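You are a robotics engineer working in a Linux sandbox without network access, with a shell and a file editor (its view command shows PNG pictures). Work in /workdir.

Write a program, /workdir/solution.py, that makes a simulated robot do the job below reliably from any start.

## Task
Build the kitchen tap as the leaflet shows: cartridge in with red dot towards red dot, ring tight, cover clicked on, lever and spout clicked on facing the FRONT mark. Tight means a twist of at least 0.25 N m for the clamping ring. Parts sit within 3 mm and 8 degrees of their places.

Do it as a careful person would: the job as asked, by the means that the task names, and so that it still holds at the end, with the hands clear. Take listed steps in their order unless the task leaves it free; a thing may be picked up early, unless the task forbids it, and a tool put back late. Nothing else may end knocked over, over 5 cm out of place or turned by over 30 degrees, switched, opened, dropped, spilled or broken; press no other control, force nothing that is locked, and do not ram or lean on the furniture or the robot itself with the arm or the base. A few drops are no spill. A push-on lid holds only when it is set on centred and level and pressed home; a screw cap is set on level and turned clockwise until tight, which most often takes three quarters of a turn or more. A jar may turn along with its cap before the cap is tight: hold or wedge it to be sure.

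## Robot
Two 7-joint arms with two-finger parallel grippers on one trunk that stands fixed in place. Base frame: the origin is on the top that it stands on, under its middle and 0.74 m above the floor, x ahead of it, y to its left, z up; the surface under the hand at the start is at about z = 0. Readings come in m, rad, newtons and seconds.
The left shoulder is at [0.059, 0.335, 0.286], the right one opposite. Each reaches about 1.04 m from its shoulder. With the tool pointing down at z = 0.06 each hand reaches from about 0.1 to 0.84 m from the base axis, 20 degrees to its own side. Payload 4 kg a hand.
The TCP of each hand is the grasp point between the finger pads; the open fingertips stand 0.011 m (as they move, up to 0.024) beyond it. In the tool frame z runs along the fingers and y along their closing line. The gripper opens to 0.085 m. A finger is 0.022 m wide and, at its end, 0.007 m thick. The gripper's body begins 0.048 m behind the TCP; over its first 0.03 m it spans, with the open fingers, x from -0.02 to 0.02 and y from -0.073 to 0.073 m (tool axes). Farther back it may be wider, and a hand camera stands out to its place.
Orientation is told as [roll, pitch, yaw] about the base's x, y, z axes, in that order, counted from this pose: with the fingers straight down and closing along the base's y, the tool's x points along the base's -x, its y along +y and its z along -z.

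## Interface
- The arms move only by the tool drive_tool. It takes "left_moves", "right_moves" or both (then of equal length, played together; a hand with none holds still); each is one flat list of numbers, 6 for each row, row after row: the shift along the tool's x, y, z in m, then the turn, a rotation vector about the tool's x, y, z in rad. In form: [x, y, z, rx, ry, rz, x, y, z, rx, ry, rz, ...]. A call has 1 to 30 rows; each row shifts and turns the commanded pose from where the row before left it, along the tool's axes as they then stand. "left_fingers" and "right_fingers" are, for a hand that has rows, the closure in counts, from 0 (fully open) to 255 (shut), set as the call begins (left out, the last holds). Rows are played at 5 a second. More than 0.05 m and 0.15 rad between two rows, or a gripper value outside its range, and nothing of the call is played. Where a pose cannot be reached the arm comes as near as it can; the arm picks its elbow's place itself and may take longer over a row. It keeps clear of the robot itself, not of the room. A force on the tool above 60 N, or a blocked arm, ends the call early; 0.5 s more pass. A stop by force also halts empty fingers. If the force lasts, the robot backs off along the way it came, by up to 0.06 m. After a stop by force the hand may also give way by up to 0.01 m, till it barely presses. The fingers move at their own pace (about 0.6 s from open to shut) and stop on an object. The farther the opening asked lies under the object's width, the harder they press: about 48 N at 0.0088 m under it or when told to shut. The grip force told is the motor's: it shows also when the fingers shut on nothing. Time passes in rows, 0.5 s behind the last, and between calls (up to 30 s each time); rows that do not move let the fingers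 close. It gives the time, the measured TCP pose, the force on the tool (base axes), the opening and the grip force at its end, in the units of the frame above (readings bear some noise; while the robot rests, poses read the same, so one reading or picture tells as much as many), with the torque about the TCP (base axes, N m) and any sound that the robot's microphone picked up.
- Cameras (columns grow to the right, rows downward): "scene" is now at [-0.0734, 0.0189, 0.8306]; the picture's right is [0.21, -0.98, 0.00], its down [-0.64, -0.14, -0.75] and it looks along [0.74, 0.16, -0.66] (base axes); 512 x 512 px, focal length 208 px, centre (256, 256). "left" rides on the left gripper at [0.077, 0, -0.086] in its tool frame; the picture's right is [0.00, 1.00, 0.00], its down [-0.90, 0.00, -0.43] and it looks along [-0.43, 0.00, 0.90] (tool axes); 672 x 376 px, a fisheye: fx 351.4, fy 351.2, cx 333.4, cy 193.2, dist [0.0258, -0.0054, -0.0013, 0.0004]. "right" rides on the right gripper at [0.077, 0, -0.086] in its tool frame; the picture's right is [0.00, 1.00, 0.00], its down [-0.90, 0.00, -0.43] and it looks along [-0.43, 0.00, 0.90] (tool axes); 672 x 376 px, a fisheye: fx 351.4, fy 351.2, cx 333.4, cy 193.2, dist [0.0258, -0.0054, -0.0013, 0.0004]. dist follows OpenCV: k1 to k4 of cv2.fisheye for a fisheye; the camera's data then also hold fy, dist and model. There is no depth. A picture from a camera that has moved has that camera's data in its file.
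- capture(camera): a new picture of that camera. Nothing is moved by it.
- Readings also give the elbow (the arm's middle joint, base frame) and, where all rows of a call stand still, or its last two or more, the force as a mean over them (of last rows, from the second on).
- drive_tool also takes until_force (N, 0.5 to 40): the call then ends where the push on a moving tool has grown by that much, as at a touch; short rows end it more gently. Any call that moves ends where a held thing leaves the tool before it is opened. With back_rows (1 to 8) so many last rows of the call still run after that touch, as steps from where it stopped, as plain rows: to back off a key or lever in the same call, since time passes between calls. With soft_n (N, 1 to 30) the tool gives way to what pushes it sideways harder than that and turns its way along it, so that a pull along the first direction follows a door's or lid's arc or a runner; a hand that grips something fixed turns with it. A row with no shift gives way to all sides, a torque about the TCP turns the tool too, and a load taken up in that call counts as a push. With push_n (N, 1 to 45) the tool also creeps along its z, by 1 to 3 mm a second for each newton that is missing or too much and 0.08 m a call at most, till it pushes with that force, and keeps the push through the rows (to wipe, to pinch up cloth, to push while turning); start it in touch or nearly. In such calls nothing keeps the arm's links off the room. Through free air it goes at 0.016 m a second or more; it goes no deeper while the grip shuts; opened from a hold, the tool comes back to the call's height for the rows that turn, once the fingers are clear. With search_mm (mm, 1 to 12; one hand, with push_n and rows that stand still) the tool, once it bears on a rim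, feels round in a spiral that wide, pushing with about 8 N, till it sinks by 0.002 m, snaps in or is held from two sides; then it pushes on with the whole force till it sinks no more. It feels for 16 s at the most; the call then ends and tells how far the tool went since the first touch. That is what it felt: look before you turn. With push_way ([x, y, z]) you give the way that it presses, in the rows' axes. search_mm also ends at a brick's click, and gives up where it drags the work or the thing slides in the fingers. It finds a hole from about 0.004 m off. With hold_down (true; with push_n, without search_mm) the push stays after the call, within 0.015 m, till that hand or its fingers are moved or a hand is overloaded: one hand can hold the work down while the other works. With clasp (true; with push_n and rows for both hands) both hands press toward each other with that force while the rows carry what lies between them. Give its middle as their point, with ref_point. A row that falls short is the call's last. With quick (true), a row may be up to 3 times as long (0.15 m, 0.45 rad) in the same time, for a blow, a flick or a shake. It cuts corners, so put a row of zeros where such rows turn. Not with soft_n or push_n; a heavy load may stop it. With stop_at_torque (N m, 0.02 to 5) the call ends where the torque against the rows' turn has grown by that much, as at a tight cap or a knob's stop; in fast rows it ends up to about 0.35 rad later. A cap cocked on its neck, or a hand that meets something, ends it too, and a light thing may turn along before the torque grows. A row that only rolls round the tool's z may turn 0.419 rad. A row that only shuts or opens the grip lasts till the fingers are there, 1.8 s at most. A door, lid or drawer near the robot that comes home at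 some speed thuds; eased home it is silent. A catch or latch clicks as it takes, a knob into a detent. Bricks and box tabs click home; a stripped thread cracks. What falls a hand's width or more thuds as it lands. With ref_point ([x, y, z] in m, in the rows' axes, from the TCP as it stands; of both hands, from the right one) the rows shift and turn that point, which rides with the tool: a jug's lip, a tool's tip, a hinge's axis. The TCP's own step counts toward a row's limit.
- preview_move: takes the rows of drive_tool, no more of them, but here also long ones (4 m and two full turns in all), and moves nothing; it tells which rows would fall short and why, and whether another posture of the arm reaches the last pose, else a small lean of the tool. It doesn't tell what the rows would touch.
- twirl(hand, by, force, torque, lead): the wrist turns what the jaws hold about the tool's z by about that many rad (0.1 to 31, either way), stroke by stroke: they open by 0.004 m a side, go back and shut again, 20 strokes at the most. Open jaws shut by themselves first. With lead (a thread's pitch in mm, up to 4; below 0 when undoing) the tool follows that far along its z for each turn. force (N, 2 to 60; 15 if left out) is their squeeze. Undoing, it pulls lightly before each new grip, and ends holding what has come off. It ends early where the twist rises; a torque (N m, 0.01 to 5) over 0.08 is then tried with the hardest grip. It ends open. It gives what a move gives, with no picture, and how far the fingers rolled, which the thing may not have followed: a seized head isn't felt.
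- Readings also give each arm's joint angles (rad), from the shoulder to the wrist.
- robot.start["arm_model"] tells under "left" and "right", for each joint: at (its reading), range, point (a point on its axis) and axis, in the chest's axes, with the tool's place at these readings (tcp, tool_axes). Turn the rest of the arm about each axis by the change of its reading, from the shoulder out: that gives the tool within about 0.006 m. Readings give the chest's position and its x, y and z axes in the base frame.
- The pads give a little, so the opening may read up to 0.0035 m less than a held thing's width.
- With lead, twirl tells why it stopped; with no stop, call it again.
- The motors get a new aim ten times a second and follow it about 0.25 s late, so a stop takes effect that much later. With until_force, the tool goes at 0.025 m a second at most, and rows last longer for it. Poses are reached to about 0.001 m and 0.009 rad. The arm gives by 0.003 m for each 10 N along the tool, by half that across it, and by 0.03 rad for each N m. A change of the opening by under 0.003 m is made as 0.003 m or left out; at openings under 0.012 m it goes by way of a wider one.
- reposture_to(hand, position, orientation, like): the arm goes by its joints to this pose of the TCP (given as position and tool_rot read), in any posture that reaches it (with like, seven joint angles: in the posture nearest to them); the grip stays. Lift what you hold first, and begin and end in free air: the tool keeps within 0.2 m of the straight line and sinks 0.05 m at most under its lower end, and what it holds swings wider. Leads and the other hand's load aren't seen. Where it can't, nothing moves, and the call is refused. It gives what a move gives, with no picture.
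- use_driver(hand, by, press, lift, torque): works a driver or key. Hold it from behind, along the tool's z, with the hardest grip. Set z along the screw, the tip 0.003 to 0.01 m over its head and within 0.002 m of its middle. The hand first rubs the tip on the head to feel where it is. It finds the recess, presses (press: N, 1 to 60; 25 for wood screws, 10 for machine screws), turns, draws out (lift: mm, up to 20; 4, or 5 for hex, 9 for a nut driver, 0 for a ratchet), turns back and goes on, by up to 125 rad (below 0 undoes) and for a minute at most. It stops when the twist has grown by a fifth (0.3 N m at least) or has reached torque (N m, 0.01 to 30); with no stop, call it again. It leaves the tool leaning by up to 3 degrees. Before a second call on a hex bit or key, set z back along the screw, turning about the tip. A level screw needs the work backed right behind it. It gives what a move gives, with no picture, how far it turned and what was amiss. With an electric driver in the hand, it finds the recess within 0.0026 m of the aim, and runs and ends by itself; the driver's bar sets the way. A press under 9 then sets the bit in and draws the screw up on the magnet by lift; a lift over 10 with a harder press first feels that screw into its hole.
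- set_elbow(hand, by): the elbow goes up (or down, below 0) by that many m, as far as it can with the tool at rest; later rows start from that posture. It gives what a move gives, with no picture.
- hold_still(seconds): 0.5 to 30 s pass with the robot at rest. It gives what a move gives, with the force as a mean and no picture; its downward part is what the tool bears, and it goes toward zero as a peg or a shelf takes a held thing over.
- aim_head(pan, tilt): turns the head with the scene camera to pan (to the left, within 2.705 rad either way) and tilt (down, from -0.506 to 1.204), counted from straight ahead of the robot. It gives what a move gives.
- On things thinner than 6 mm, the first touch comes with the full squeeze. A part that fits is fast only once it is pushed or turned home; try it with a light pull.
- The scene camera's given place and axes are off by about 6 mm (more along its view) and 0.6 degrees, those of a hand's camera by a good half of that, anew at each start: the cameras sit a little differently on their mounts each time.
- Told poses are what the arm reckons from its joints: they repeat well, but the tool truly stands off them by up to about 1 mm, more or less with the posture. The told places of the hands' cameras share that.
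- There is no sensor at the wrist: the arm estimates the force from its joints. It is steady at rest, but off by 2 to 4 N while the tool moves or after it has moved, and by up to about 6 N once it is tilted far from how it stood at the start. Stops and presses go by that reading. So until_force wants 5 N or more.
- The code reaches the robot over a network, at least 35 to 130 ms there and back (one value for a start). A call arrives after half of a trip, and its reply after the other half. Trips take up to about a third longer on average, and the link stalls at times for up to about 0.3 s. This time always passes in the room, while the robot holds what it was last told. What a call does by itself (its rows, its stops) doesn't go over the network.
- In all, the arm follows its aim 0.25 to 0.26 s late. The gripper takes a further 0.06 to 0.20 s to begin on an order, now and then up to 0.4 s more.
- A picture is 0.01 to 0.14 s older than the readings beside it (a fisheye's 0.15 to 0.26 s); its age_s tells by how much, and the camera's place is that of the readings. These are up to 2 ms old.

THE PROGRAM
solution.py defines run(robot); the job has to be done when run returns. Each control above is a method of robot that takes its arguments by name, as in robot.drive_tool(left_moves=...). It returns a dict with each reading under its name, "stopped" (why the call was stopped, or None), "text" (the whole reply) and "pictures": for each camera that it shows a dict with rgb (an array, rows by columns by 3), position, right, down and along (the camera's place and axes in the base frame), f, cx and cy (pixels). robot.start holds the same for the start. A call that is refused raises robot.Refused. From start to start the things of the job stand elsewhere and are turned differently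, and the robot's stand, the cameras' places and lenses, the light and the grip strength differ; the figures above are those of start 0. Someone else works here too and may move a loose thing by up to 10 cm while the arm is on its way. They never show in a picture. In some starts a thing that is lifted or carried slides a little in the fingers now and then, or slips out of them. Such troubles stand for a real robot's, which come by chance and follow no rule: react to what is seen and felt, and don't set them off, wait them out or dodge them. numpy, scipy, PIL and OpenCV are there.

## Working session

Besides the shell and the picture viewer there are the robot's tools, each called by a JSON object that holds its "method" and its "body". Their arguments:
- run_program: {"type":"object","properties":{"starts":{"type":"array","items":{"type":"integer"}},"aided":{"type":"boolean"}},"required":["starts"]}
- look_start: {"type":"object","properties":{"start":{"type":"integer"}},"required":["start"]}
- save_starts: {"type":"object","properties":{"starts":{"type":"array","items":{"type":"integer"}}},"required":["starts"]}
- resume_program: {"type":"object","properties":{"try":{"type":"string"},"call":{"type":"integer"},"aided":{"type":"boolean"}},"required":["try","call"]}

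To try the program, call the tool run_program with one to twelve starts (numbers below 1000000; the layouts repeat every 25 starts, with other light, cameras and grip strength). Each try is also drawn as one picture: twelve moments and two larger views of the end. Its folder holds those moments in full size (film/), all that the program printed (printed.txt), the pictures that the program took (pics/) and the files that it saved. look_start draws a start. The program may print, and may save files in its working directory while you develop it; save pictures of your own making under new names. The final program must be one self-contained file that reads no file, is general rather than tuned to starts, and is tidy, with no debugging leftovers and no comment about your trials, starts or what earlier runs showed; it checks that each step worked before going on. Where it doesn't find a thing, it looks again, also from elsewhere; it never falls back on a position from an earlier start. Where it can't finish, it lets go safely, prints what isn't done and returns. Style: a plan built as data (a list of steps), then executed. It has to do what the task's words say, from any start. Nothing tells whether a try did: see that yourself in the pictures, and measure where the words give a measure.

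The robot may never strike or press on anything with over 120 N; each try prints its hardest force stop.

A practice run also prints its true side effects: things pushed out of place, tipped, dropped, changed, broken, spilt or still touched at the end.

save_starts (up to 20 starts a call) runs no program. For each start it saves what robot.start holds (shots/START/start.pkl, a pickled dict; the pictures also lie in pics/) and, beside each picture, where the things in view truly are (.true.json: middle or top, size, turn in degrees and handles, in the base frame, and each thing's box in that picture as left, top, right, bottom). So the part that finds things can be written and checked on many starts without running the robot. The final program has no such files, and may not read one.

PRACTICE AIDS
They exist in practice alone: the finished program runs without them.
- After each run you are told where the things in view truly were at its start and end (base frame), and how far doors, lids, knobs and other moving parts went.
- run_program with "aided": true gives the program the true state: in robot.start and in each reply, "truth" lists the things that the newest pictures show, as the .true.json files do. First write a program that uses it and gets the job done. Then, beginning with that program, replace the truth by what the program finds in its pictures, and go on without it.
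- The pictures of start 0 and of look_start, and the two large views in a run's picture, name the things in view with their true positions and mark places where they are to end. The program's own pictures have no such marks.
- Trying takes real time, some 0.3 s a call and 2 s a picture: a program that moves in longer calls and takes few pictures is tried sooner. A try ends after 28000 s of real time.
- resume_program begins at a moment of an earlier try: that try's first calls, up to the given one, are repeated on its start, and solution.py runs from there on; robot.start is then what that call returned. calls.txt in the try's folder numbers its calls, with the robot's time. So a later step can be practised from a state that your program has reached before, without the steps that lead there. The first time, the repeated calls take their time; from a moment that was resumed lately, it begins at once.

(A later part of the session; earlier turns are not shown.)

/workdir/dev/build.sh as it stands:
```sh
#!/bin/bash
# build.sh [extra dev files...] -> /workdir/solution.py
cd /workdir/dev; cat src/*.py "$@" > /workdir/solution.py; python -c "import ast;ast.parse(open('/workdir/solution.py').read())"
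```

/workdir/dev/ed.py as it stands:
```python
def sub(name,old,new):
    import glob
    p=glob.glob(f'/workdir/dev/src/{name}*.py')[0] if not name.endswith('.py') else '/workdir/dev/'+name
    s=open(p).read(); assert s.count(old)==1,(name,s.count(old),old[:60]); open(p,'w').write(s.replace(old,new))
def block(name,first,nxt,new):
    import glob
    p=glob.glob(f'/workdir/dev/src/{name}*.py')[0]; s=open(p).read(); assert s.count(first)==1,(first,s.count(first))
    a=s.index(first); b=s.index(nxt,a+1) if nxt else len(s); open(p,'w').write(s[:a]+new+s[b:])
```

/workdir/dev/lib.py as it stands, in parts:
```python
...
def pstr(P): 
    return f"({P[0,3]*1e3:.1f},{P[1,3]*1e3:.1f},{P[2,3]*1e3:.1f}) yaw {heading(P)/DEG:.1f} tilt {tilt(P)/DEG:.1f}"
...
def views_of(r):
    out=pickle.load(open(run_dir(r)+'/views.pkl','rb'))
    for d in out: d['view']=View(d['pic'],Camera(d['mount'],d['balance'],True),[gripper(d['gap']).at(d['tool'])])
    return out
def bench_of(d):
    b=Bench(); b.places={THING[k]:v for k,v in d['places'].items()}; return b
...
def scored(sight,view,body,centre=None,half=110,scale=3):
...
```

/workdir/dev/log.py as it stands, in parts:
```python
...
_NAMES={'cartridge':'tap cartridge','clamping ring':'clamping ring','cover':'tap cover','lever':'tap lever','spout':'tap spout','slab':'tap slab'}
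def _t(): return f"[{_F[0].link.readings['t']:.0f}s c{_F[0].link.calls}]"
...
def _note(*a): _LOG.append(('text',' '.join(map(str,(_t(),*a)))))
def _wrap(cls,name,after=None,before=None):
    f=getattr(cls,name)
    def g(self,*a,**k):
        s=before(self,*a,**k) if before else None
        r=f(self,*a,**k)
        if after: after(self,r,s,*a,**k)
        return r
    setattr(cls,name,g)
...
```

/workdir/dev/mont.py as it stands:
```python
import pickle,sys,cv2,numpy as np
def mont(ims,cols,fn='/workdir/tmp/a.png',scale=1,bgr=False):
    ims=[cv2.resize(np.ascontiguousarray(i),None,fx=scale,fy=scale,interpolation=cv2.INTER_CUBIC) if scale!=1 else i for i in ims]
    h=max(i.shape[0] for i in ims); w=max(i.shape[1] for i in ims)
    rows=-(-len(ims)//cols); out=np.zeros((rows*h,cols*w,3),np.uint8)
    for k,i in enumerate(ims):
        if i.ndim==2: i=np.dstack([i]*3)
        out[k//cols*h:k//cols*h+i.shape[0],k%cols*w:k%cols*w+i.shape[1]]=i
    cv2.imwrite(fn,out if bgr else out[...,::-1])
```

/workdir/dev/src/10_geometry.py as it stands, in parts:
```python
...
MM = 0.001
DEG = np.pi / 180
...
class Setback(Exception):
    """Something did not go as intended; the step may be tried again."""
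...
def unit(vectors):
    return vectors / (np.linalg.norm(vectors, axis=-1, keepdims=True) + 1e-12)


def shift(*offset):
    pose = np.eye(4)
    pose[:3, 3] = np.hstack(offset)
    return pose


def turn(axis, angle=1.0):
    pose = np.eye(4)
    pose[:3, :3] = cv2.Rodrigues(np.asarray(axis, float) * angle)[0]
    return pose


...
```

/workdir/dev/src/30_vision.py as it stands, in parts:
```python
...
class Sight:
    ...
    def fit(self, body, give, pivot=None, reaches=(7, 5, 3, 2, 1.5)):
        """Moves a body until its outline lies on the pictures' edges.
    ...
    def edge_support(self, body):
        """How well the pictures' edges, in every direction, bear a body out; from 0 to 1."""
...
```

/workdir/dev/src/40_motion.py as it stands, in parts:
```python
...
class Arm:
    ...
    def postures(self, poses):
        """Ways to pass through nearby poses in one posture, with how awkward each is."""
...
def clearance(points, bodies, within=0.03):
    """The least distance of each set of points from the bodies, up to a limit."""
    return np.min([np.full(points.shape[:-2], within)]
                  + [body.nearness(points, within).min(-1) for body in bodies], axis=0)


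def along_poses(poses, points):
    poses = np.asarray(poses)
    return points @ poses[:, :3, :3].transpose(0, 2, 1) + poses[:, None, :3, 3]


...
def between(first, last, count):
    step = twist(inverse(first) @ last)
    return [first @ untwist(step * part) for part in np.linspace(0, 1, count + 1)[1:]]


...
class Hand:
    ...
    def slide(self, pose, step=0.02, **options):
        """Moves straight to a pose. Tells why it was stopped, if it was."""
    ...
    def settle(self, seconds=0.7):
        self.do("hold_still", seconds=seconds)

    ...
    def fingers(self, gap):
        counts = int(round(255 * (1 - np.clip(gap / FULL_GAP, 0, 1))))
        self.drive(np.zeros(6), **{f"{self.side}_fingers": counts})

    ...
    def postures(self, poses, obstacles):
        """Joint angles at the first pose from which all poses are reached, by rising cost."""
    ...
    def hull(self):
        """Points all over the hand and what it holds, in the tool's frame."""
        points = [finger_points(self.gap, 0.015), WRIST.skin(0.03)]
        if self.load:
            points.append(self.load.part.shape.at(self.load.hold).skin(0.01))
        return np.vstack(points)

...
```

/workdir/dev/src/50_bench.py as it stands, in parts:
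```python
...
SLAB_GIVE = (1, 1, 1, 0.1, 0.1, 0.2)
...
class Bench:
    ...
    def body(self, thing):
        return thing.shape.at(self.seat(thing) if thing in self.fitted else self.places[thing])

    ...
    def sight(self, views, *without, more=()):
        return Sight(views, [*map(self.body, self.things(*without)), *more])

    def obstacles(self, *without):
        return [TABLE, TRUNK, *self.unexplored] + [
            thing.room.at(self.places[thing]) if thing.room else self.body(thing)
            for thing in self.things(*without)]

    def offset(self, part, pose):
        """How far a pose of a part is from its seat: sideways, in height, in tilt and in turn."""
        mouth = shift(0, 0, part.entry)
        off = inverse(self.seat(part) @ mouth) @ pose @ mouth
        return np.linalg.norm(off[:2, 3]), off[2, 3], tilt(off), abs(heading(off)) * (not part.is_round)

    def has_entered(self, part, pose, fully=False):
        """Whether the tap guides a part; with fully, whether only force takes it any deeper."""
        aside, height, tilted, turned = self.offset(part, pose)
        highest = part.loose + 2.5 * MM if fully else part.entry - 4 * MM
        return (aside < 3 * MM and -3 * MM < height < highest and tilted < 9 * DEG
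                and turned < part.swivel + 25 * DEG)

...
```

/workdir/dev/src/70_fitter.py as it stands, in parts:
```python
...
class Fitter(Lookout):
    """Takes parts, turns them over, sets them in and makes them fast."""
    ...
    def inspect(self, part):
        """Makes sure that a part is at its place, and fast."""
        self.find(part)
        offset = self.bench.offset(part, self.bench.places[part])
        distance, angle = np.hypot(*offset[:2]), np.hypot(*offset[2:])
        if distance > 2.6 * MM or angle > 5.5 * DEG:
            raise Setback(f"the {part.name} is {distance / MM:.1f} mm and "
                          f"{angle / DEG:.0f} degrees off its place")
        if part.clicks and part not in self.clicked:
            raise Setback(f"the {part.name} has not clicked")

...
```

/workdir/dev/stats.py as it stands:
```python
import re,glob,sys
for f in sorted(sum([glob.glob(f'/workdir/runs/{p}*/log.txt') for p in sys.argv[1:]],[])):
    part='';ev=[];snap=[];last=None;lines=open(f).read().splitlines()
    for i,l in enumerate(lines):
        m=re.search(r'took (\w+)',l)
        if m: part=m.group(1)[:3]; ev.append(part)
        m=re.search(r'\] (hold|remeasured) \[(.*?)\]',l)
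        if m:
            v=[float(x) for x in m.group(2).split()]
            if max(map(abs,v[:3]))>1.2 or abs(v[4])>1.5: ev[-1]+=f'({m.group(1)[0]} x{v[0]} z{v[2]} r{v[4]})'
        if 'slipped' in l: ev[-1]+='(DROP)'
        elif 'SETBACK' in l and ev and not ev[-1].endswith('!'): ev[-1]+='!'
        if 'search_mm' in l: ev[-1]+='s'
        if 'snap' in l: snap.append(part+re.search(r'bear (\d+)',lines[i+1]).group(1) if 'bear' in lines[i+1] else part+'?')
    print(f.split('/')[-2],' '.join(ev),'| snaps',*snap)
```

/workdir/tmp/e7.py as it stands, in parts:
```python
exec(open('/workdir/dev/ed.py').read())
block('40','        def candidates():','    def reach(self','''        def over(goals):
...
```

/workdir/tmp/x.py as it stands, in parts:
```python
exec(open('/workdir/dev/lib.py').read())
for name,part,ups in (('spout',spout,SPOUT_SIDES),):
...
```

{"method": "run_program", "body": {"starts": [54,41,73,103,108,122], "aided": true}}

```text
start 54: the program ran to its end; ended at 1064 s after 496 calls; force stops 0; side effects: none; picture: runs/029_start54/film.png
truly, at the start (base frame, m): tap slab middle [0.5, -0.008, 0.047], turned 64.0 degrees; tap cartridge middle [0.285, -0.215, 0.052], turned -58.0 degrees; clamping ring middle [0.355, -0.171, 0.016], turned -137.0 degrees; tap cover middle [0.256, -0.125, 0.018], turned 33.0 degrees; tap lever middle [0.593, 0.178, 0.029], turned 45.0 degrees; tap spout middle [0.665, 0.233, 0.08], turned 45.0 degrees; tap leaflet middle [0.272, 0.192, 0.133], turned 45.0 degrees; valve parts board middle [0.28, -0.163, 0.009], turned 33.0 degrees; spout parts board middle [0.636, 0.198, 0.018], turned 45.0 degrees
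truly, at the end (base frame, m): tap slab middle [0.5, -0.008, 0.047], turned 64.0 degrees; tap cover middle [0.505, 0.048, 0.095], turned 25.0 degrees; tap lever middle [0.54, 0.032, 0.121], turned 67.0 degrees; tap spout middle [0.518, -0.069, 0.116], turned 65.0 degrees
Done: cartridge in, red dot towards red dot
Done: clamping ring tight
Done: cover clicked on
Done: lever clicked on, facing FRONT
Done: spout clicked in, facing FRONT
[1064s c496] cpu 177s

start 41: the program ran to its end; ended at 1044 s after 509 calls; force stops 0; side effects: none; picture: runs/029_start41/film.png
truly, at the start (base frame, m): tap slab middle [0.507, -0.007, 0.047], turned 94.0 degrees; tap cartridge middle [0.518, -0.305, 0.052], turned 95.0 degrees; clamping ring middle [0.511, -0.221, 0.016], turned 95.0 degrees; tap cover middle [0.415, -0.271, 0.018], turned 95.0 degrees; tap lever middle [0.44, 0.199, 0.029], turned 85.0 degrees; tap spout middle [0.46, 0.288, 0.08], turned 85.0 degrees; valve parts board middle [0.46, -0.267, 0.009], turned 95.0 degrees; spout parts board middle [0.46, 0.243, 0.018], turned 85.0 degrees; tap leaflet middle [0.192, 0.003, 0.133], turned 89.0 degrees
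truly, at the end (base frame, m): tap slab middle [0.507, -0.007, 0.047], turned 94.0 degrees; tap cover middle [0.483, 0.043, 0.095], turned 129.0 degrees; tap lever middle [0.522, 0.046, 0.121], turned 94.0 degrees; tap spout middle [0.553, -0.051, 0.116], turned 95.0 degrees
Done: cartridge in, red dot towards red dot
Done: clamping ring tight
Done: cover clicked on
Done: lever clicked on, facing FRONT
Done: spout clicked in, facing FRONT
[1044s c509] cpu 175s

start 73: the program ran to its end; ended at 1145 s after 552 calls; force stops 0; side effects: none; picture: runs/029_start73/film.png
truly, at the start (base frame, m): tap slab middle [0.483, -0.023, 0.047], turned -52.0 degrees; tap cartridge middle [0.341, -0.293, 0.026], turned 57.0 degrees; clamping ring middle [0.337, -0.174, 0.016], turned 54.0 degrees; tap cover middle [0.231, -0.148, 0.018], turned 54.0 degrees; tap lever middle [0.61, 0.195, 0.029], turned 43.0 degrees; tap spout middle [0.684, 0.248, 0.08], turned 43.0 degrees; tap leaflet middle [0.242, 0.17, 0.133], turned 42.0 degrees; spout parts board middle [0.654, 0.214, 0.018], turned 43.0 degrees; valve parts board middle [0.267, -0.175, 0.009], turned 54.0 degrees
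truly, at the end (base frame, m): tap slab middle [0.483, -0.023, 0.047], turned -52.0 degrees; tap cover middle [0.531, -0.051, 0.095], turned 88.0 degrees; tap lever middle [0.5, -0.075, 0.121], turned -51.0 degrees; tap spout middle [0.42, -0.012, 0.116], turned -51.0 degrees
[207s c70] turn over cartridge (313.6,-275.3,25.4) y161.8 t90.3
Done: cartridge in, red dot towards red dot
Done: clamping ring tight
Done: cover clicked on
Done: lever clicked on, facing FRONT
Done: spout clicked in, facing FRONT
[1145s c552] cpu 210s

start 103: the program ran to its end; ended at 976 s after 496 calls; force stops 0; side effects: none; picture: runs/029_start103/film.png
truly, at the start (base frame, m): tap slab middle [0.468, 0.001, 0.047], turned 43.0 degrees; tap cartridge middle [0.315, -0.215, 0.052], turned 45.0 degrees; clamping ring middle [0.374, -0.155, 0.016], turned 45.0 degrees; tap cover middle [0.274, -0.114, 0.018], turned 45.0 degrees; tap lever middle [0.583, 0.178, 0.015], turned -52.0 degrees; tap spout middle [0.67, 0.244, 0.08], turned 56.0 degrees; tap leaflet middle [0.34, 0.277, 0.133], turned 41.0 degrees; valve parts board middle [0.306, -0.146, 0.009], turned 45.0 degrees; spout parts board middle [0.649, 0.204, 0.018], turned 56.0 degrees
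truly, at the end (base frame, m): tap slab middle [0.468, 0.001, 0.047], turned 43.0 degrees; tap cover middle [0.493, 0.051, 0.095], turned 27.0 degrees; tap lever middle [0.519, 0.023, 0.121], turned 43.0 degrees; tap spout middle [0.462, -0.063, 0.116], turned 43.0 degrees; tap leaflet middle [0.34, 0.277, 0.133], turned 41.0 degrees
Done: cartridge in, red dot towards red dot
Done: clamping ring tight
Done: cover clicked on
Done: lever clicked on, facing FRONT
Done: spout clicked in, facing FRONT
[976s c492] cpu 157s

start 108: the program ran to its end; ended at 1140 s after 522 calls; force stops 0; side effects: none; picture: runs/029_start108/film.png
truly, at the start (base frame, m): tap slab middle [0.453, 0.046, 0.047], turned 60.0 degrees; tap cartridge middle [0.276, -0.252, 0.052], turned 35.0 degrees; clamping ring middle [0.345, -0.203, 0.016], turned 35.0 degrees; tap cover middle [0.253, -0.146, 0.018], turned 35.0 degrees; tap lever middle [0.557, 0.192, 0.015], turned -137.0 degrees; tap spout middle [0.665, 0.233, 0.08], turned 45.0 degrees; tap leaflet middle [0.344, 0.282, 0.133], turned 52.0 degrees; spout parts board middle [0.636, 0.198, 0.018], turned 45.0 degrees; valve parts board middle [0.279, -0.183, 0.009], turned 35.0 degrees
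truly, at the end (base frame, m): tap slab middle [0.453, 0.046, 0.047], turned 60.0 degrees; tap cover middle [0.462, 0.101, 0.095], turned 5.0 degrees; tap lever middle [0.496, 0.082, 0.121], turned 60.0 degrees; tap spout middle [0.466, -0.016, 0.116], turned 60.0 degrees; tap leaflet middle [0.344, 0.282, 0.133], turned 52.0 degrees
Done: cartridge in, red dot towards red dot
Done: clamping ring tight
Done: cover clicked on
Done: lever clicked on, facing FRONT
Done: spout clicked in, facing FRONT
[1140s c522] cpu 220s

start 122: the program ran to its end; ended at 1147 s after 556 calls; force stops 0; side effects: none; picture: runs/029_start122/film.png
truly, at the start (base frame, m): tap slab middle [0.497, -0.052, 0.047], turned -46.0 degrees; tap cartridge middle [0.311, -0.234, 0.052], turned 54.0 degrees; clamping ring middle [0.361, -0.166, 0.016], turned 54.0 degrees; tap cover middle [0.244, -0.155, 0.018], turned -26.0 degrees; tap lever middle [0.589, 0.165, 0.029], turned 47.0 degrees; tap spout middle [0.659, 0.223, 0.08], turned 47.0 degrees; tap leaflet middle [0.234, 0.172, 0.133], turned 46.0 degrees; spout parts board middle [0.632, 0.187, 0.018], turned 47.0 degrees; valve parts board middle [0.292, -0.168, 0.009], turned 54.0 degrees
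truly, at the end (base frame, m): tap slab middle [0.497, -0.052, 0.047], turned -46.0 degrees; tap cover middle [0.548, -0.076, 0.095], turned -72.0 degrees; tap lever middle [0.52, -0.102, 0.121], turned -47.0 degrees; tap spout middle [0.433, -0.047, 0.116], turned -46.0 degrees
Done: cartridge in, red dot towards red dot
Done: clamping ring tight
Done: cover clicked on
Setback: the lever is 3.0 mm and 1 degrees off its place
[782s c408]
Setback: the lever is 2.9 mm and 1 degrees off its place
[854s c433]
Done: lever clicked on, facing FRONT
Done: spout clicked in, facing FRONT
[1147s c556] cpu 204s
```

```bash
cd /workdir; cp -r dev/src dev/src_029; python dev/stats.py 029; grep -n -A48 "took lever" runs/029_start122/log.txt | cut -c1-170 | head -90; grep -h "seen" runs/029*/log.txt | cut -c1-100
```

```text
029_start103 cars cla cov lev spo spo | snaps cov20 lev20 spo20
029_start108 car(h x0.2 z6.3 r0.2)s(h x0.6 z-2.1 r0.1) cla(h x0.1 z2.3 r-0.1) cov lev(h x-1.0 z0.1 r0.1)(r x-0.7 z0.4 r2.3) spo spo | snaps cov20 lev39 spo20
029_start122 cars cla cov lev! spo(h x-1.6 z0.0 r-0.1) spo | snaps cov27 lev33 spo20
029_start41 cars cla cov(h x0.5 z-6.6 r0.1)(r x-0.8 z-0.1 r2.2) levs spo spo | snaps cov27 lev39 spo20
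029_start54 cars cla cov lev spo(r x-4.1 z7.7 r-0.3) spo | snaps cov20 lev27 spo27
029_start73 car car(h x1.2 z8.5 r0.2)s cla cov lev spo(h x-1.7 z0.0 r-0.0) spo | snaps cov12 lev20 spo27
70:[710s c360] took lever left gap 26.0 lean 1 hover-fit [0.4 -0.2 -0.2 -0.3 0.1 0.1] 4 holds
71-[718s c365] hold [0.5 -0.6 -0.0 0.0 -0.0 -0.1] support 0.58
72-[718s c365]   seat [-0.9 0.1 0.1 -0.0 0.0 0.2] h 59.6
73-[729s c376] hold [0.2 0.0 -0.1 0.1 -0.0 -0.0] support 0.56
74-[729s c376]   seat [-0.1 0.0 0.1 -0.1 0.0 -0.0] h 20.9
75-[743s c387]   bear 2 [-1.6 -1.4  0.8] [1.2 0.1 1.5 0.1 -0.2 -0.0]
76-[744s c389] hold [0.1 -0.1 -0.0 0.1 -0.0 -0.1] support 0.54
77-[744s c389] entered lever [0.9 0.2 1.5 0.0 -0.1 0.0] swivel 0 [-1.5 -1.4  0.6]
78-[753s c395]   bear 12 soft_n [-1.5  0.1 12.2] tips 132.0
79-[755s c396]   bear 20 soft_n [-2.2  0.8 19.8] tips 131.9
80-[757s c397]   bear 27 soft_n [-1.9  0.5 27.4] tips 131.8
81-[759s c398]   ! drive_tool None ['heard: snap']
82-[759s c398]   bear 33 soft_n [-1.1  0.7 31.8] tips 130.9
83-[762s c399]   bear 1 [ 1.2 -1.7  1.6] tips 131.1
84-[782s c408] cand lever 7.4s 0.58 (548.7,-76.5,108.5) y-46.5 t0.4 0.23 (486.2,-26.9,47.3) y-45.7 t83.3
85-[782s c408] seen lever [2.7 0.5 1.3 0.4 -0.1 -0.5]
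86-[782s c408] SETBACK the lever is 3.0 mm and 1 degrees off its place
87-[806s c414] cand lever 7.3s 0.55 (548.8,-76.3,108.4) y-46.6 t0.6 0.25 (502.5,-32.9,63.5) y-170.9 t172.2
88-[806s c414] seen lever [2.3 0.7 1.3 0.8 -0.1 -0.5]
89-[821s c418]   bear 12 soft_n [-2.1 -2.9 11.7] tips 131.3
90-[823s c419]   bear 20 soft_n [-3.1 -4.3 20.8] tips 131.2
91-[824s c420]   bear 27 soft_n [-2.6 -3.5 26.3] tips 131.2
92-[826s c421]   bear 33 soft_n [-0.6 -2.2 31.1] tips 131.2
93-[828s c422]   bear 39 soft_n [-1.5 -2.3 39. ] tips 131.2
94-[830s c423]   bear 45 soft_n [-1.7 -1.9 44.9] tips 131.1
95-[832s c424]   bear 45 soft_n [-1.  -1.8 44.9] tips 131.1
96-[835s c425]   bear 1 [1.4 0.5 0.4] tips 131.3
97-[854s c433] cand lever 7.7s 0.59 (548.7,-76.2,108.4) y-46.4 t0.4 0.22 (505.7,-29.6,58.3) y-60.3 t168.1
98-[854s c433] seen lever [2.6 0.5 1.4 0.4 -0.3 -0.2]
99-[854s c433] SETBACK the lever is 2.9 mm and 1 degrees off its place
100-[878s c439] cand lever 7.9s 0.58 (549.0,-76.3,108.3) y-46.5 t0.5 0.24 (509.1,-53.4,49.0) y-43.9 t99.1
101-[878s c439] seen lever [2.6 0.6 1.5 0.4 -0.5 -0.3]
102-[893s c443]   bear 12 soft_n [-1.3 -2.3 11.5] tips 131.2
103-[895s c444]   bear 20 soft_n [-2.  -2.3 18.9] tips 131.1
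104-[897s c445]   bear 27 soft_n [-3.1 -2.6 27.7] tips 131.1
105-[899s c446]   bear 33 soft_n [-2.7 -1.9 33. ] tips 131.1
106-[901s c447]   bear 39 soft_n [-1.  -1.2 38. ] tips 131.1
107-[903s c448]   bear 45 soft_n [-1.2 -1.  43.9] tips 131.0
108-[905s c449]   bear 45 soft_n [-0.1 -1.  44.9] tips 131.1
109-[908s c450]   bear 1 [ 0.9 -2.   0.6] tips 131.4
110-[927s c458] cand lever 7.6s 0.58 (548.7,-76.4,108.4) y-46.4 t0.5 0.25 (502.1,-33.0,64.1) y-176.8 t172.3
111-[927s c458] seen lever [2.2 0.4 1.3 0.6 -0.4 -0.4]
112-[959s c467] cand spout 6.9s 0.43 (609.4,269.2,8.4) y47.3 t3.0
113-[987s c483] took spout left gap 20.8 lean 4 hover-fit [0.6 0.9 0.4 0.3 0.1 -0.3] 10 holds
114-[994s c487] hold [-1.6 -0.8 0.0 0.1 -0.1 0.0] support 0.51
115-[1013s c491] side view True
116-[1013s c491] remeasured [0.9 0.1 0.8 0.0 -0.6 -0.0] own support 0.50
117-[1013s c491]   seat [0.6 0.0 0.4 0.0 0.0 0.2] h 57.9
118-[1038s c502] hold [0.5 -0.4 0.0 0.1 0.1 0.1] support 0.49
[297s c130] seen cartridge [0.5 0.2 0.3 0.3 0.2 0.2]
[544s c263] seen clamping ring [0.1 -0.0 0.6 0.3 -0.6 0.0]
[647s c324] seen cover [-0.1 -0.2 0.2 0.1 0.5 0.0]
[779s c397] seen lever [0.6 0.1 -0.0 -0.1 -1.1 -0.0]
[898s c460] seen spout [-0.4 0.4 1.0 2.1 -0.7 -29.8]
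[962s c489] seen spout [-0.6 -0.2 -0.3 0.1 -0.2 0.4]
[388s c141] seen cartridge [0.3 -0.1 0.5 0.6 -1.1 -0.2]
[674s c280] seen clamping ring [-0.1 -0.4 0.9 -0.2 -1.4 0.0]
[790s c350] seen cover [-0.2 -0.1 0.7 0.2 -0.5 0.0]
[943s c430] seen lever [-0.0 -0.7 0.1 -0.0 -0.8 -0.2]
[1063s c490] seen spout [0.6 0.6 1.0 2.3 -0.4 0.0]
[1126s c519] seen spout [0.2 -0.0 -0.6 0.2 -0.4 0.1]
[306s c131] seen cartridge [0.0 0.4 0.1 0.4 0.4 0.8]
[546s c265] seen clamping ring [0.3 0.0 0.2 0.8 0.4 -0.2]
[655s c335] seen cover [0.3 -0.0 0.1 -0.4 0.5 -0.3]
[782s c408] seen lever [2.7 0.5 1.3 0.4 -0.1 -0.5]
[806s c414] seen lever [2.3 0.7 1.3 0.8 -0.1 -0.5]
[854s c433] seen lever [2.6 0.5 1.4 0.4 -0.3 -0.2]
[878s c439] seen lever [2.6 0.6 1.5 0.4 -0.5 -0.3]
[927s c458] seen lever [2.2 0.4 1.3 0.6 -0.4 -0.4]
[1075s c524] seen spout [0.5 0.5 1.9 2.7 -0.1 -0.1]
[1132s c553] seen spout [0.4 -0.2 0.4 0.3 -0.0 -0.4]
[310s c129] seen cartridge [-0.0 -0.4 0.1 0.1 -0.2 -0.8]
[558s c262] seen clamping ring [-0.0 -0.2 0.4 0.2 -0.3 0.0]
[705s c337] seen cover [0.2 -0.1 0.5 0.0 -0.4 0.1]
[847s c412] seen lever [0.3 -0.9 0.9 -0.4 -1.1 -0.3]
[962s c474] seen spout [0.2 0.4 1.2 2.2 -0.2 -0.1]
[1028s c505] seen spout [0.1 -0.5 -0.0 -0.0 -0.2 0.1]
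[329s c132] seen cartridge [0.7 0.4 0.3 0.3 -0.1 2.8]
[574s c258] seen clamping ring [-0.2 -0.2 0.4 0.5 0.6 0.0]
[688s c326] seen cover [-0.1 0.0 0.1 -0.1 0.6 -90.0]
[832s c399] seen lever [0.4 -0.1 0.1 -0.1 -1.7 2.3]
[980s c463] seen spout [-0.6 0.9 0.8 2.4 -0.1 -0.4]
[1048s c493] seen spout [0.7 0.6 -0.8 0.3 -0.5 0.5]
[422s c176] seen cartridge [0.2 0.4 0.3 0.5 -0.6 -0.1]
[670s c311] seen clamping ring [0.1 0.2 0.5 1.0 0.8 -0.3]
[788s c381] seen cover [0.2 -0.3 0.5 0.4 -0.5 89.9]
[940s c456] seen lever [-0.6 -0.2 0.0 0.4 1.0 0.4]
[1073s c519] seen spout [-0.1 0.4 2.0 2.4 0.2 -0.1]
[1130s c549] seen spout [-0.2 -0.4 -0.2 0.1 0.0 0.6]
```

View /workdir/runs/029_start122/film.png

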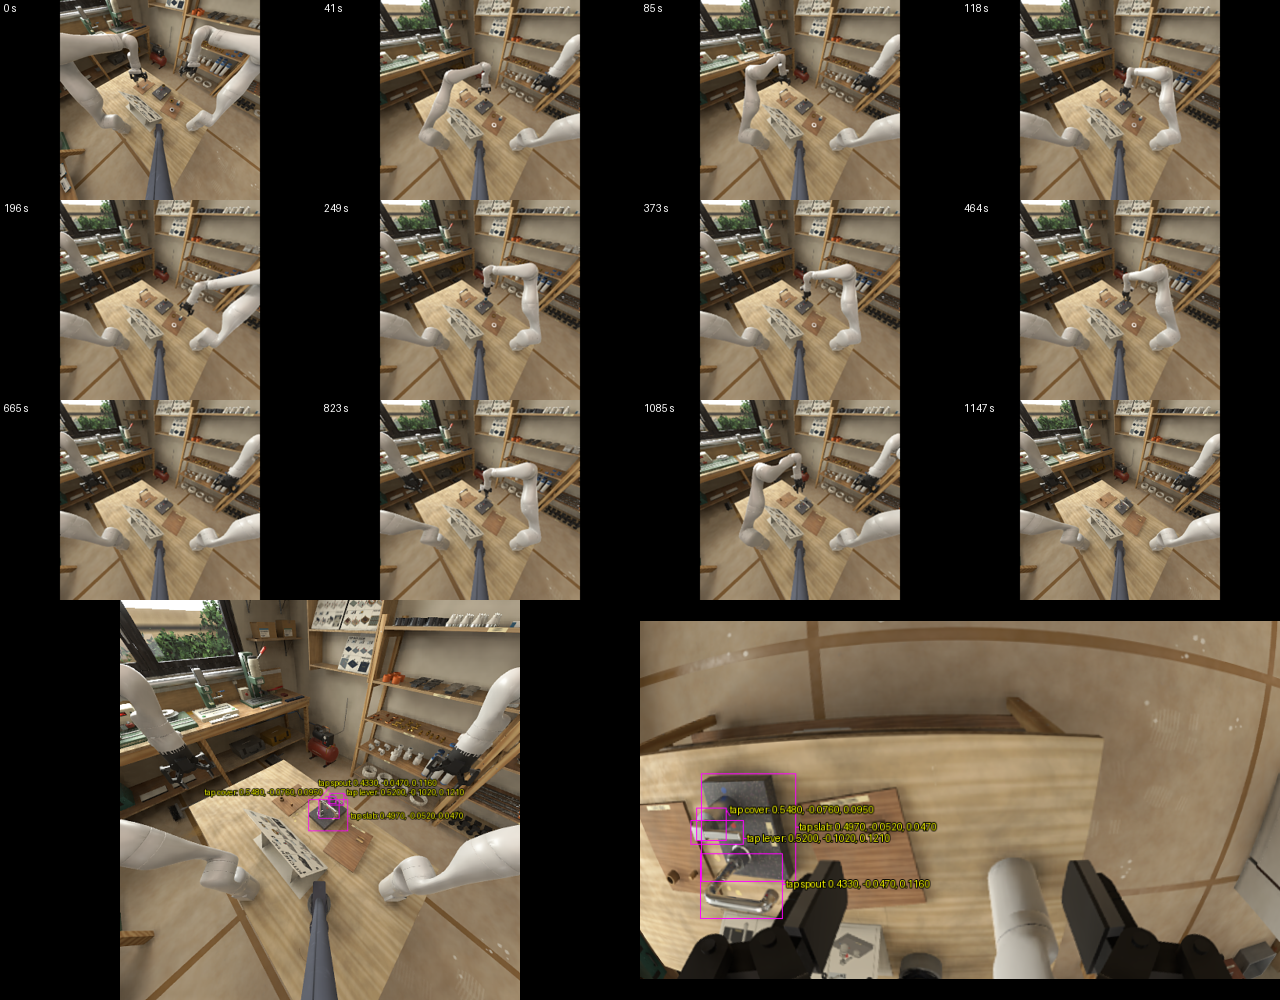

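```bash
cd /workdir; export OMP_NUM_THREADS=1; cat > tmp/v.py <<'EOF'
exec(open('/workdir/dev/lib.py').read())
V=views_of('029_start122')
for d in V:
    if 330<d['call']<470: print(d['call'],d['side'],d['by'],pstr(d['places']['slab']))
print(V[-1]['truth']['tap slab'])
G=[d for d in V if 400<d['call']<=408]; b=bench_of(G[-1]); b.fitted=[cartridge,ring,cover]; views=[d['view'] for d in G]
s=b.sight(views,slab); f=s.fit(b.body(slab),SLAB_GIVE); print(pstr(b.places[slab]),'->',pstr(f.pose),s.edge_support(b.body(slab)),s.edge_support(f))
mont([scored(s,v,x,half=185,scale=2) for x in (b.body(slab),f) for v in views],2)
EOF
python tmp/v.py
```

```text
332 right views/view_from (497.3,-52.8,-0.9) yaw -46.2 tilt 0.3
335 right views/view_from (497.3,-52.8,-0.9) yaw -46.2 tilt 0.3
339 left views/view_from (497.7,-52.6,-0.6) yaw -46.0 tilt 0.3
344 left views/view_from (497.7,-52.6,-0.6) yaw -46.0 tilt 0.3
348 left g/take (497.7,-52.6,-0.6) yaw -46.0 tilt 0.3
360 left g/take (497.7,-52.6,-0.6) yaw -46.0 tilt 0.3
365 left g/aim (497.7,-52.6,-0.6) yaw -46.0 tilt 0.3
376 left g/aim (497.0,-52.2,-0.6) yaw -45.8 tilt 0.3
389 left g/insert (496.8,-52.1,-0.5) yaw -45.8 tilt 0.3
405 right views/view_from (496.8,-52.1,-0.5) yaw -45.8 tilt 0.3
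408 right views/view_from (496.8,-52.1,-0.5) yaw -45.8 tilt 0.3
411 right views/view_from (496.0,-51.9,-1.9) yaw -46.0 tilt 0.3
414 right views/view_from (496.0,-51.9,-1.9) yaw -46.0 tilt 0.3
430 right views/view_from (496.1,-51.9,-2.0) yaw -46.1 tilt 0.3
433 right views/view_from (496.1,-51.9,-2.0) yaw -46.1 tilt 0.3
436 right views/view_from (495.8,-51.6,-1.9) yaw -46.1 tilt 0.3
439 right views/view_from (495.8,-51.6,-1.9) yaw -46.1 tilt 0.3
455 right views/view_from (496.0,-51.7,-2.2) yaw -46.1 tilt 0.3
458 right views/view_from (496.0,-51.7,-2.2) yaw -46.1 tilt 0.3
464 left views/view_from (496.1,-51.9,-1.9) yaw -46.1 tilt 0.3
467 left views/view_from (496.1,-51.9,-1.9) yaw -46.1 tilt 0.3
{'name': 'tap slab', 'centre': [0.497, -0.052, 0.047], 'size': [0.21, 0.15, 0.094], 'yaw': -46.0, 'tilt': 0, 'foot_top_z': [0.0, 0.094]}
(496.8,-52.1,-0.5) yaw -45.8 tilt 0.3 -> (496.0,-51.9,-1.9) yaw -46.0 tilt 0.3 0.40667929998303537 0.465560628540048
```

View /workdir/tmp/a.png

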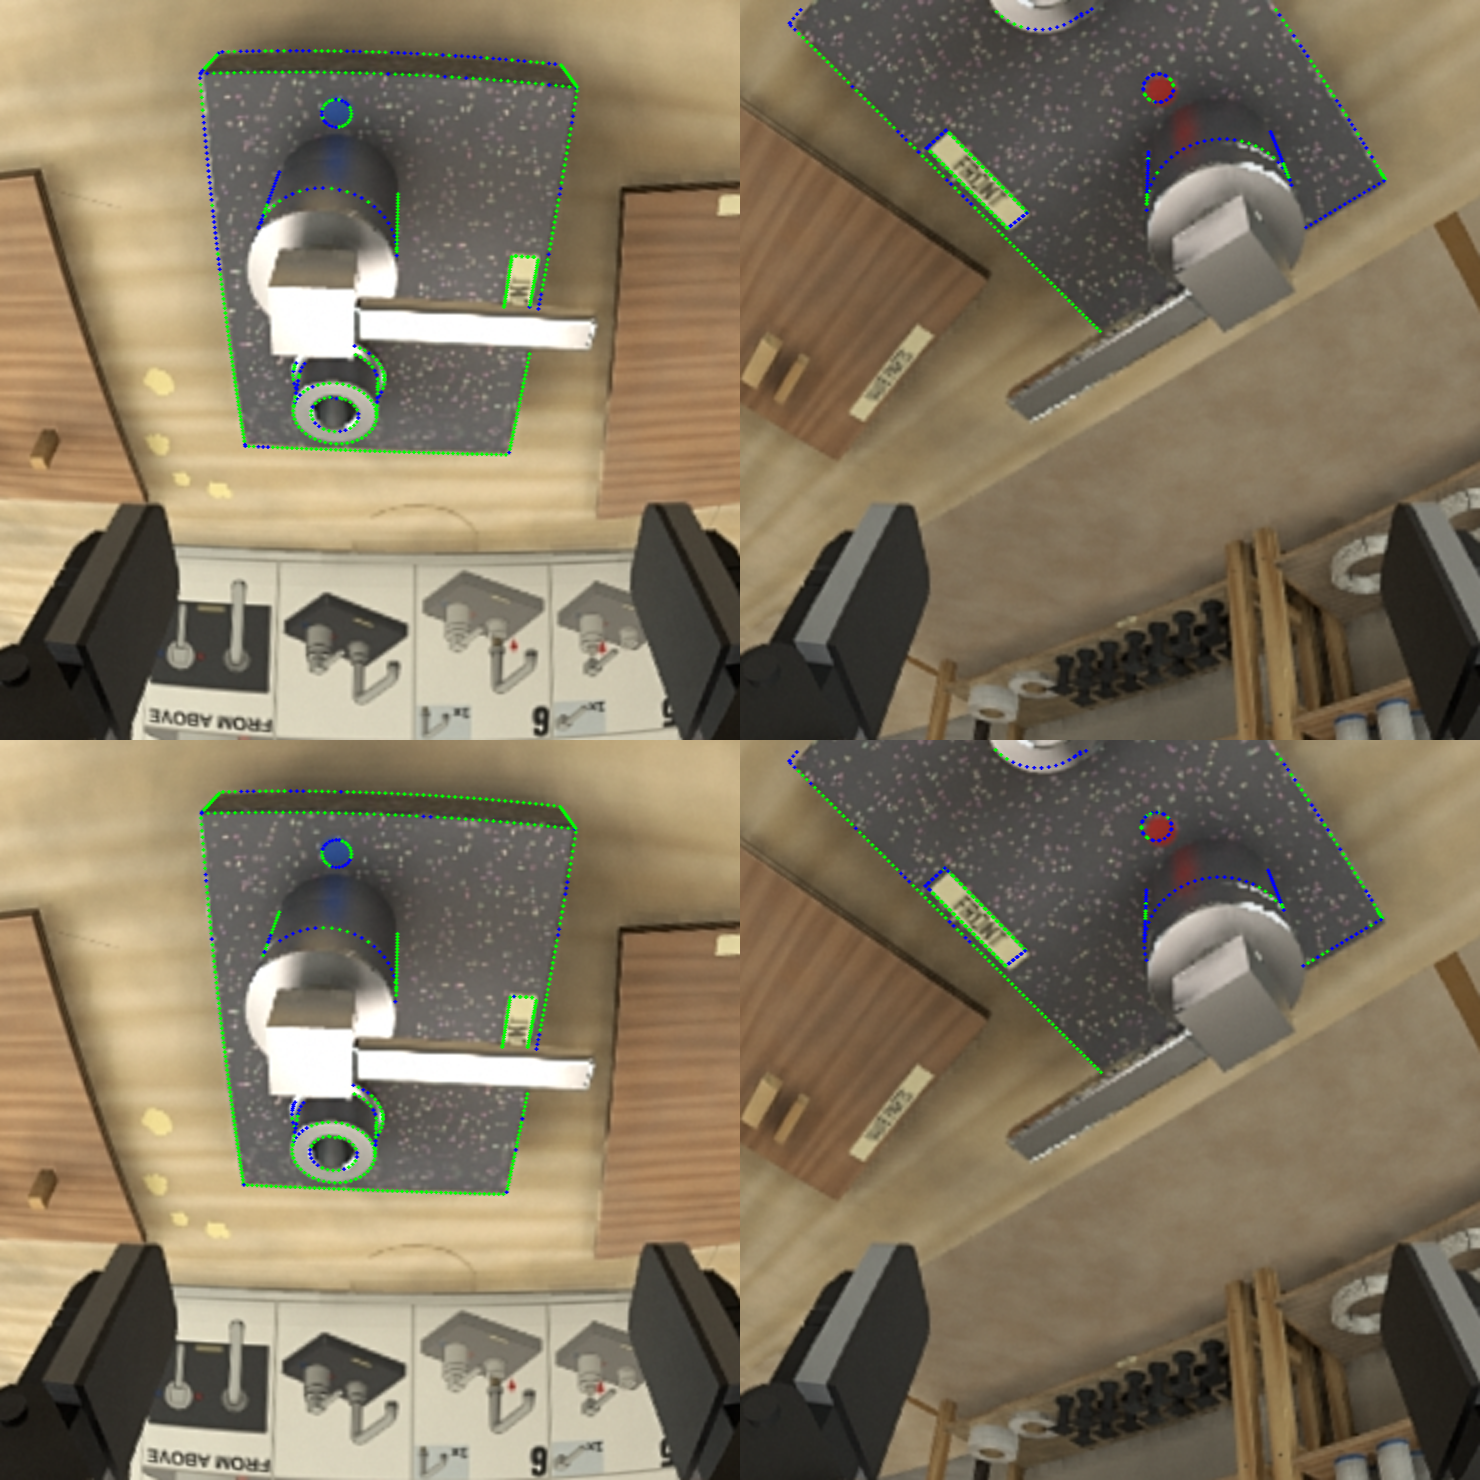

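```bash
cd /workdir/dev; export OMP_NUM_THREADS=1; cat > /workdir/tmp/e8.py <<'EOF'
exec(open('/workdir/dev/ed.py').read())
sub('50','return (aside < 3 * MM and','return (aside < 4.5 * MM and')
block('70','        offset = self.bench.offset(part, self.bench.places[part])','        if part.clicks and part not in','''        aside, height, *angles = self.bench.offset(part, self.bench.places[part])
        if not self.bench.has_entered(part, self.bench.places[part]) or height > 2.7 * MM or max(angles) > 5.5 * DEG:
            raise Setback(f"the {part.name} is {np.hypot(aside, height) / MM:.1f} mm and "
                          f"{max(angles) / DEG:.0f} degrees off its place")
''')
EOF
python /workdir/tmp/e8.py
cat > drops.py <<'EOF'

# ---- dev: lets each part fall once, to rehearse the recovery
_DROP=[cartridge,ring,cover,lever,spout]; _lift=Fitter.lift; _RNG=[None]
def _lift2(self):
    _lift(self); h=self.hand; part=h.load.part
    if part not in _DROP: return
    _DROP.remove(part)
    if _RNG[0] is None: _RNG[0]=np.random.default_rng(int(abs(self.hands[0].camera.mount[0,3])*1e9))
    rng=_RNG[0]; home=h.pose
    for k in range(30):
        P=shift(*rng.normal(0,.015,2),rng.random()*.07)@home@turn(unit(np.r_[rng.normal(size=2),0]),rng.random()*(.9 if k<20 else .1))
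        if clearance(along_poses(between(home,P,5),h.hull()),self.obstacles()).min()>.012 and h.postures([home,P],self.obstacles()): break
    else: P=home
    h.slide(P); load,h.load=h.load,None; h.fingers(load.width+.012); h.fingers(0); h.slide(home); h.load=load
    print(_t(),'let fall',part.name)
    h.settle()
Fitter.lift=_lift2
def _ex(self,r,s,part,guess):
    x=_TRUE.get(_NAMES[part.name]); _note('  examine',part.name,r,'middle',(self.bench.body(part).middle*1e3).round() if r else '','true',x and (x['centre'],x['yaw'],x['tilt']))
_wrap(Lookout,'examine',_ex)
EOF
./build.sh log.py drops.py
```

```text
(no output)
```

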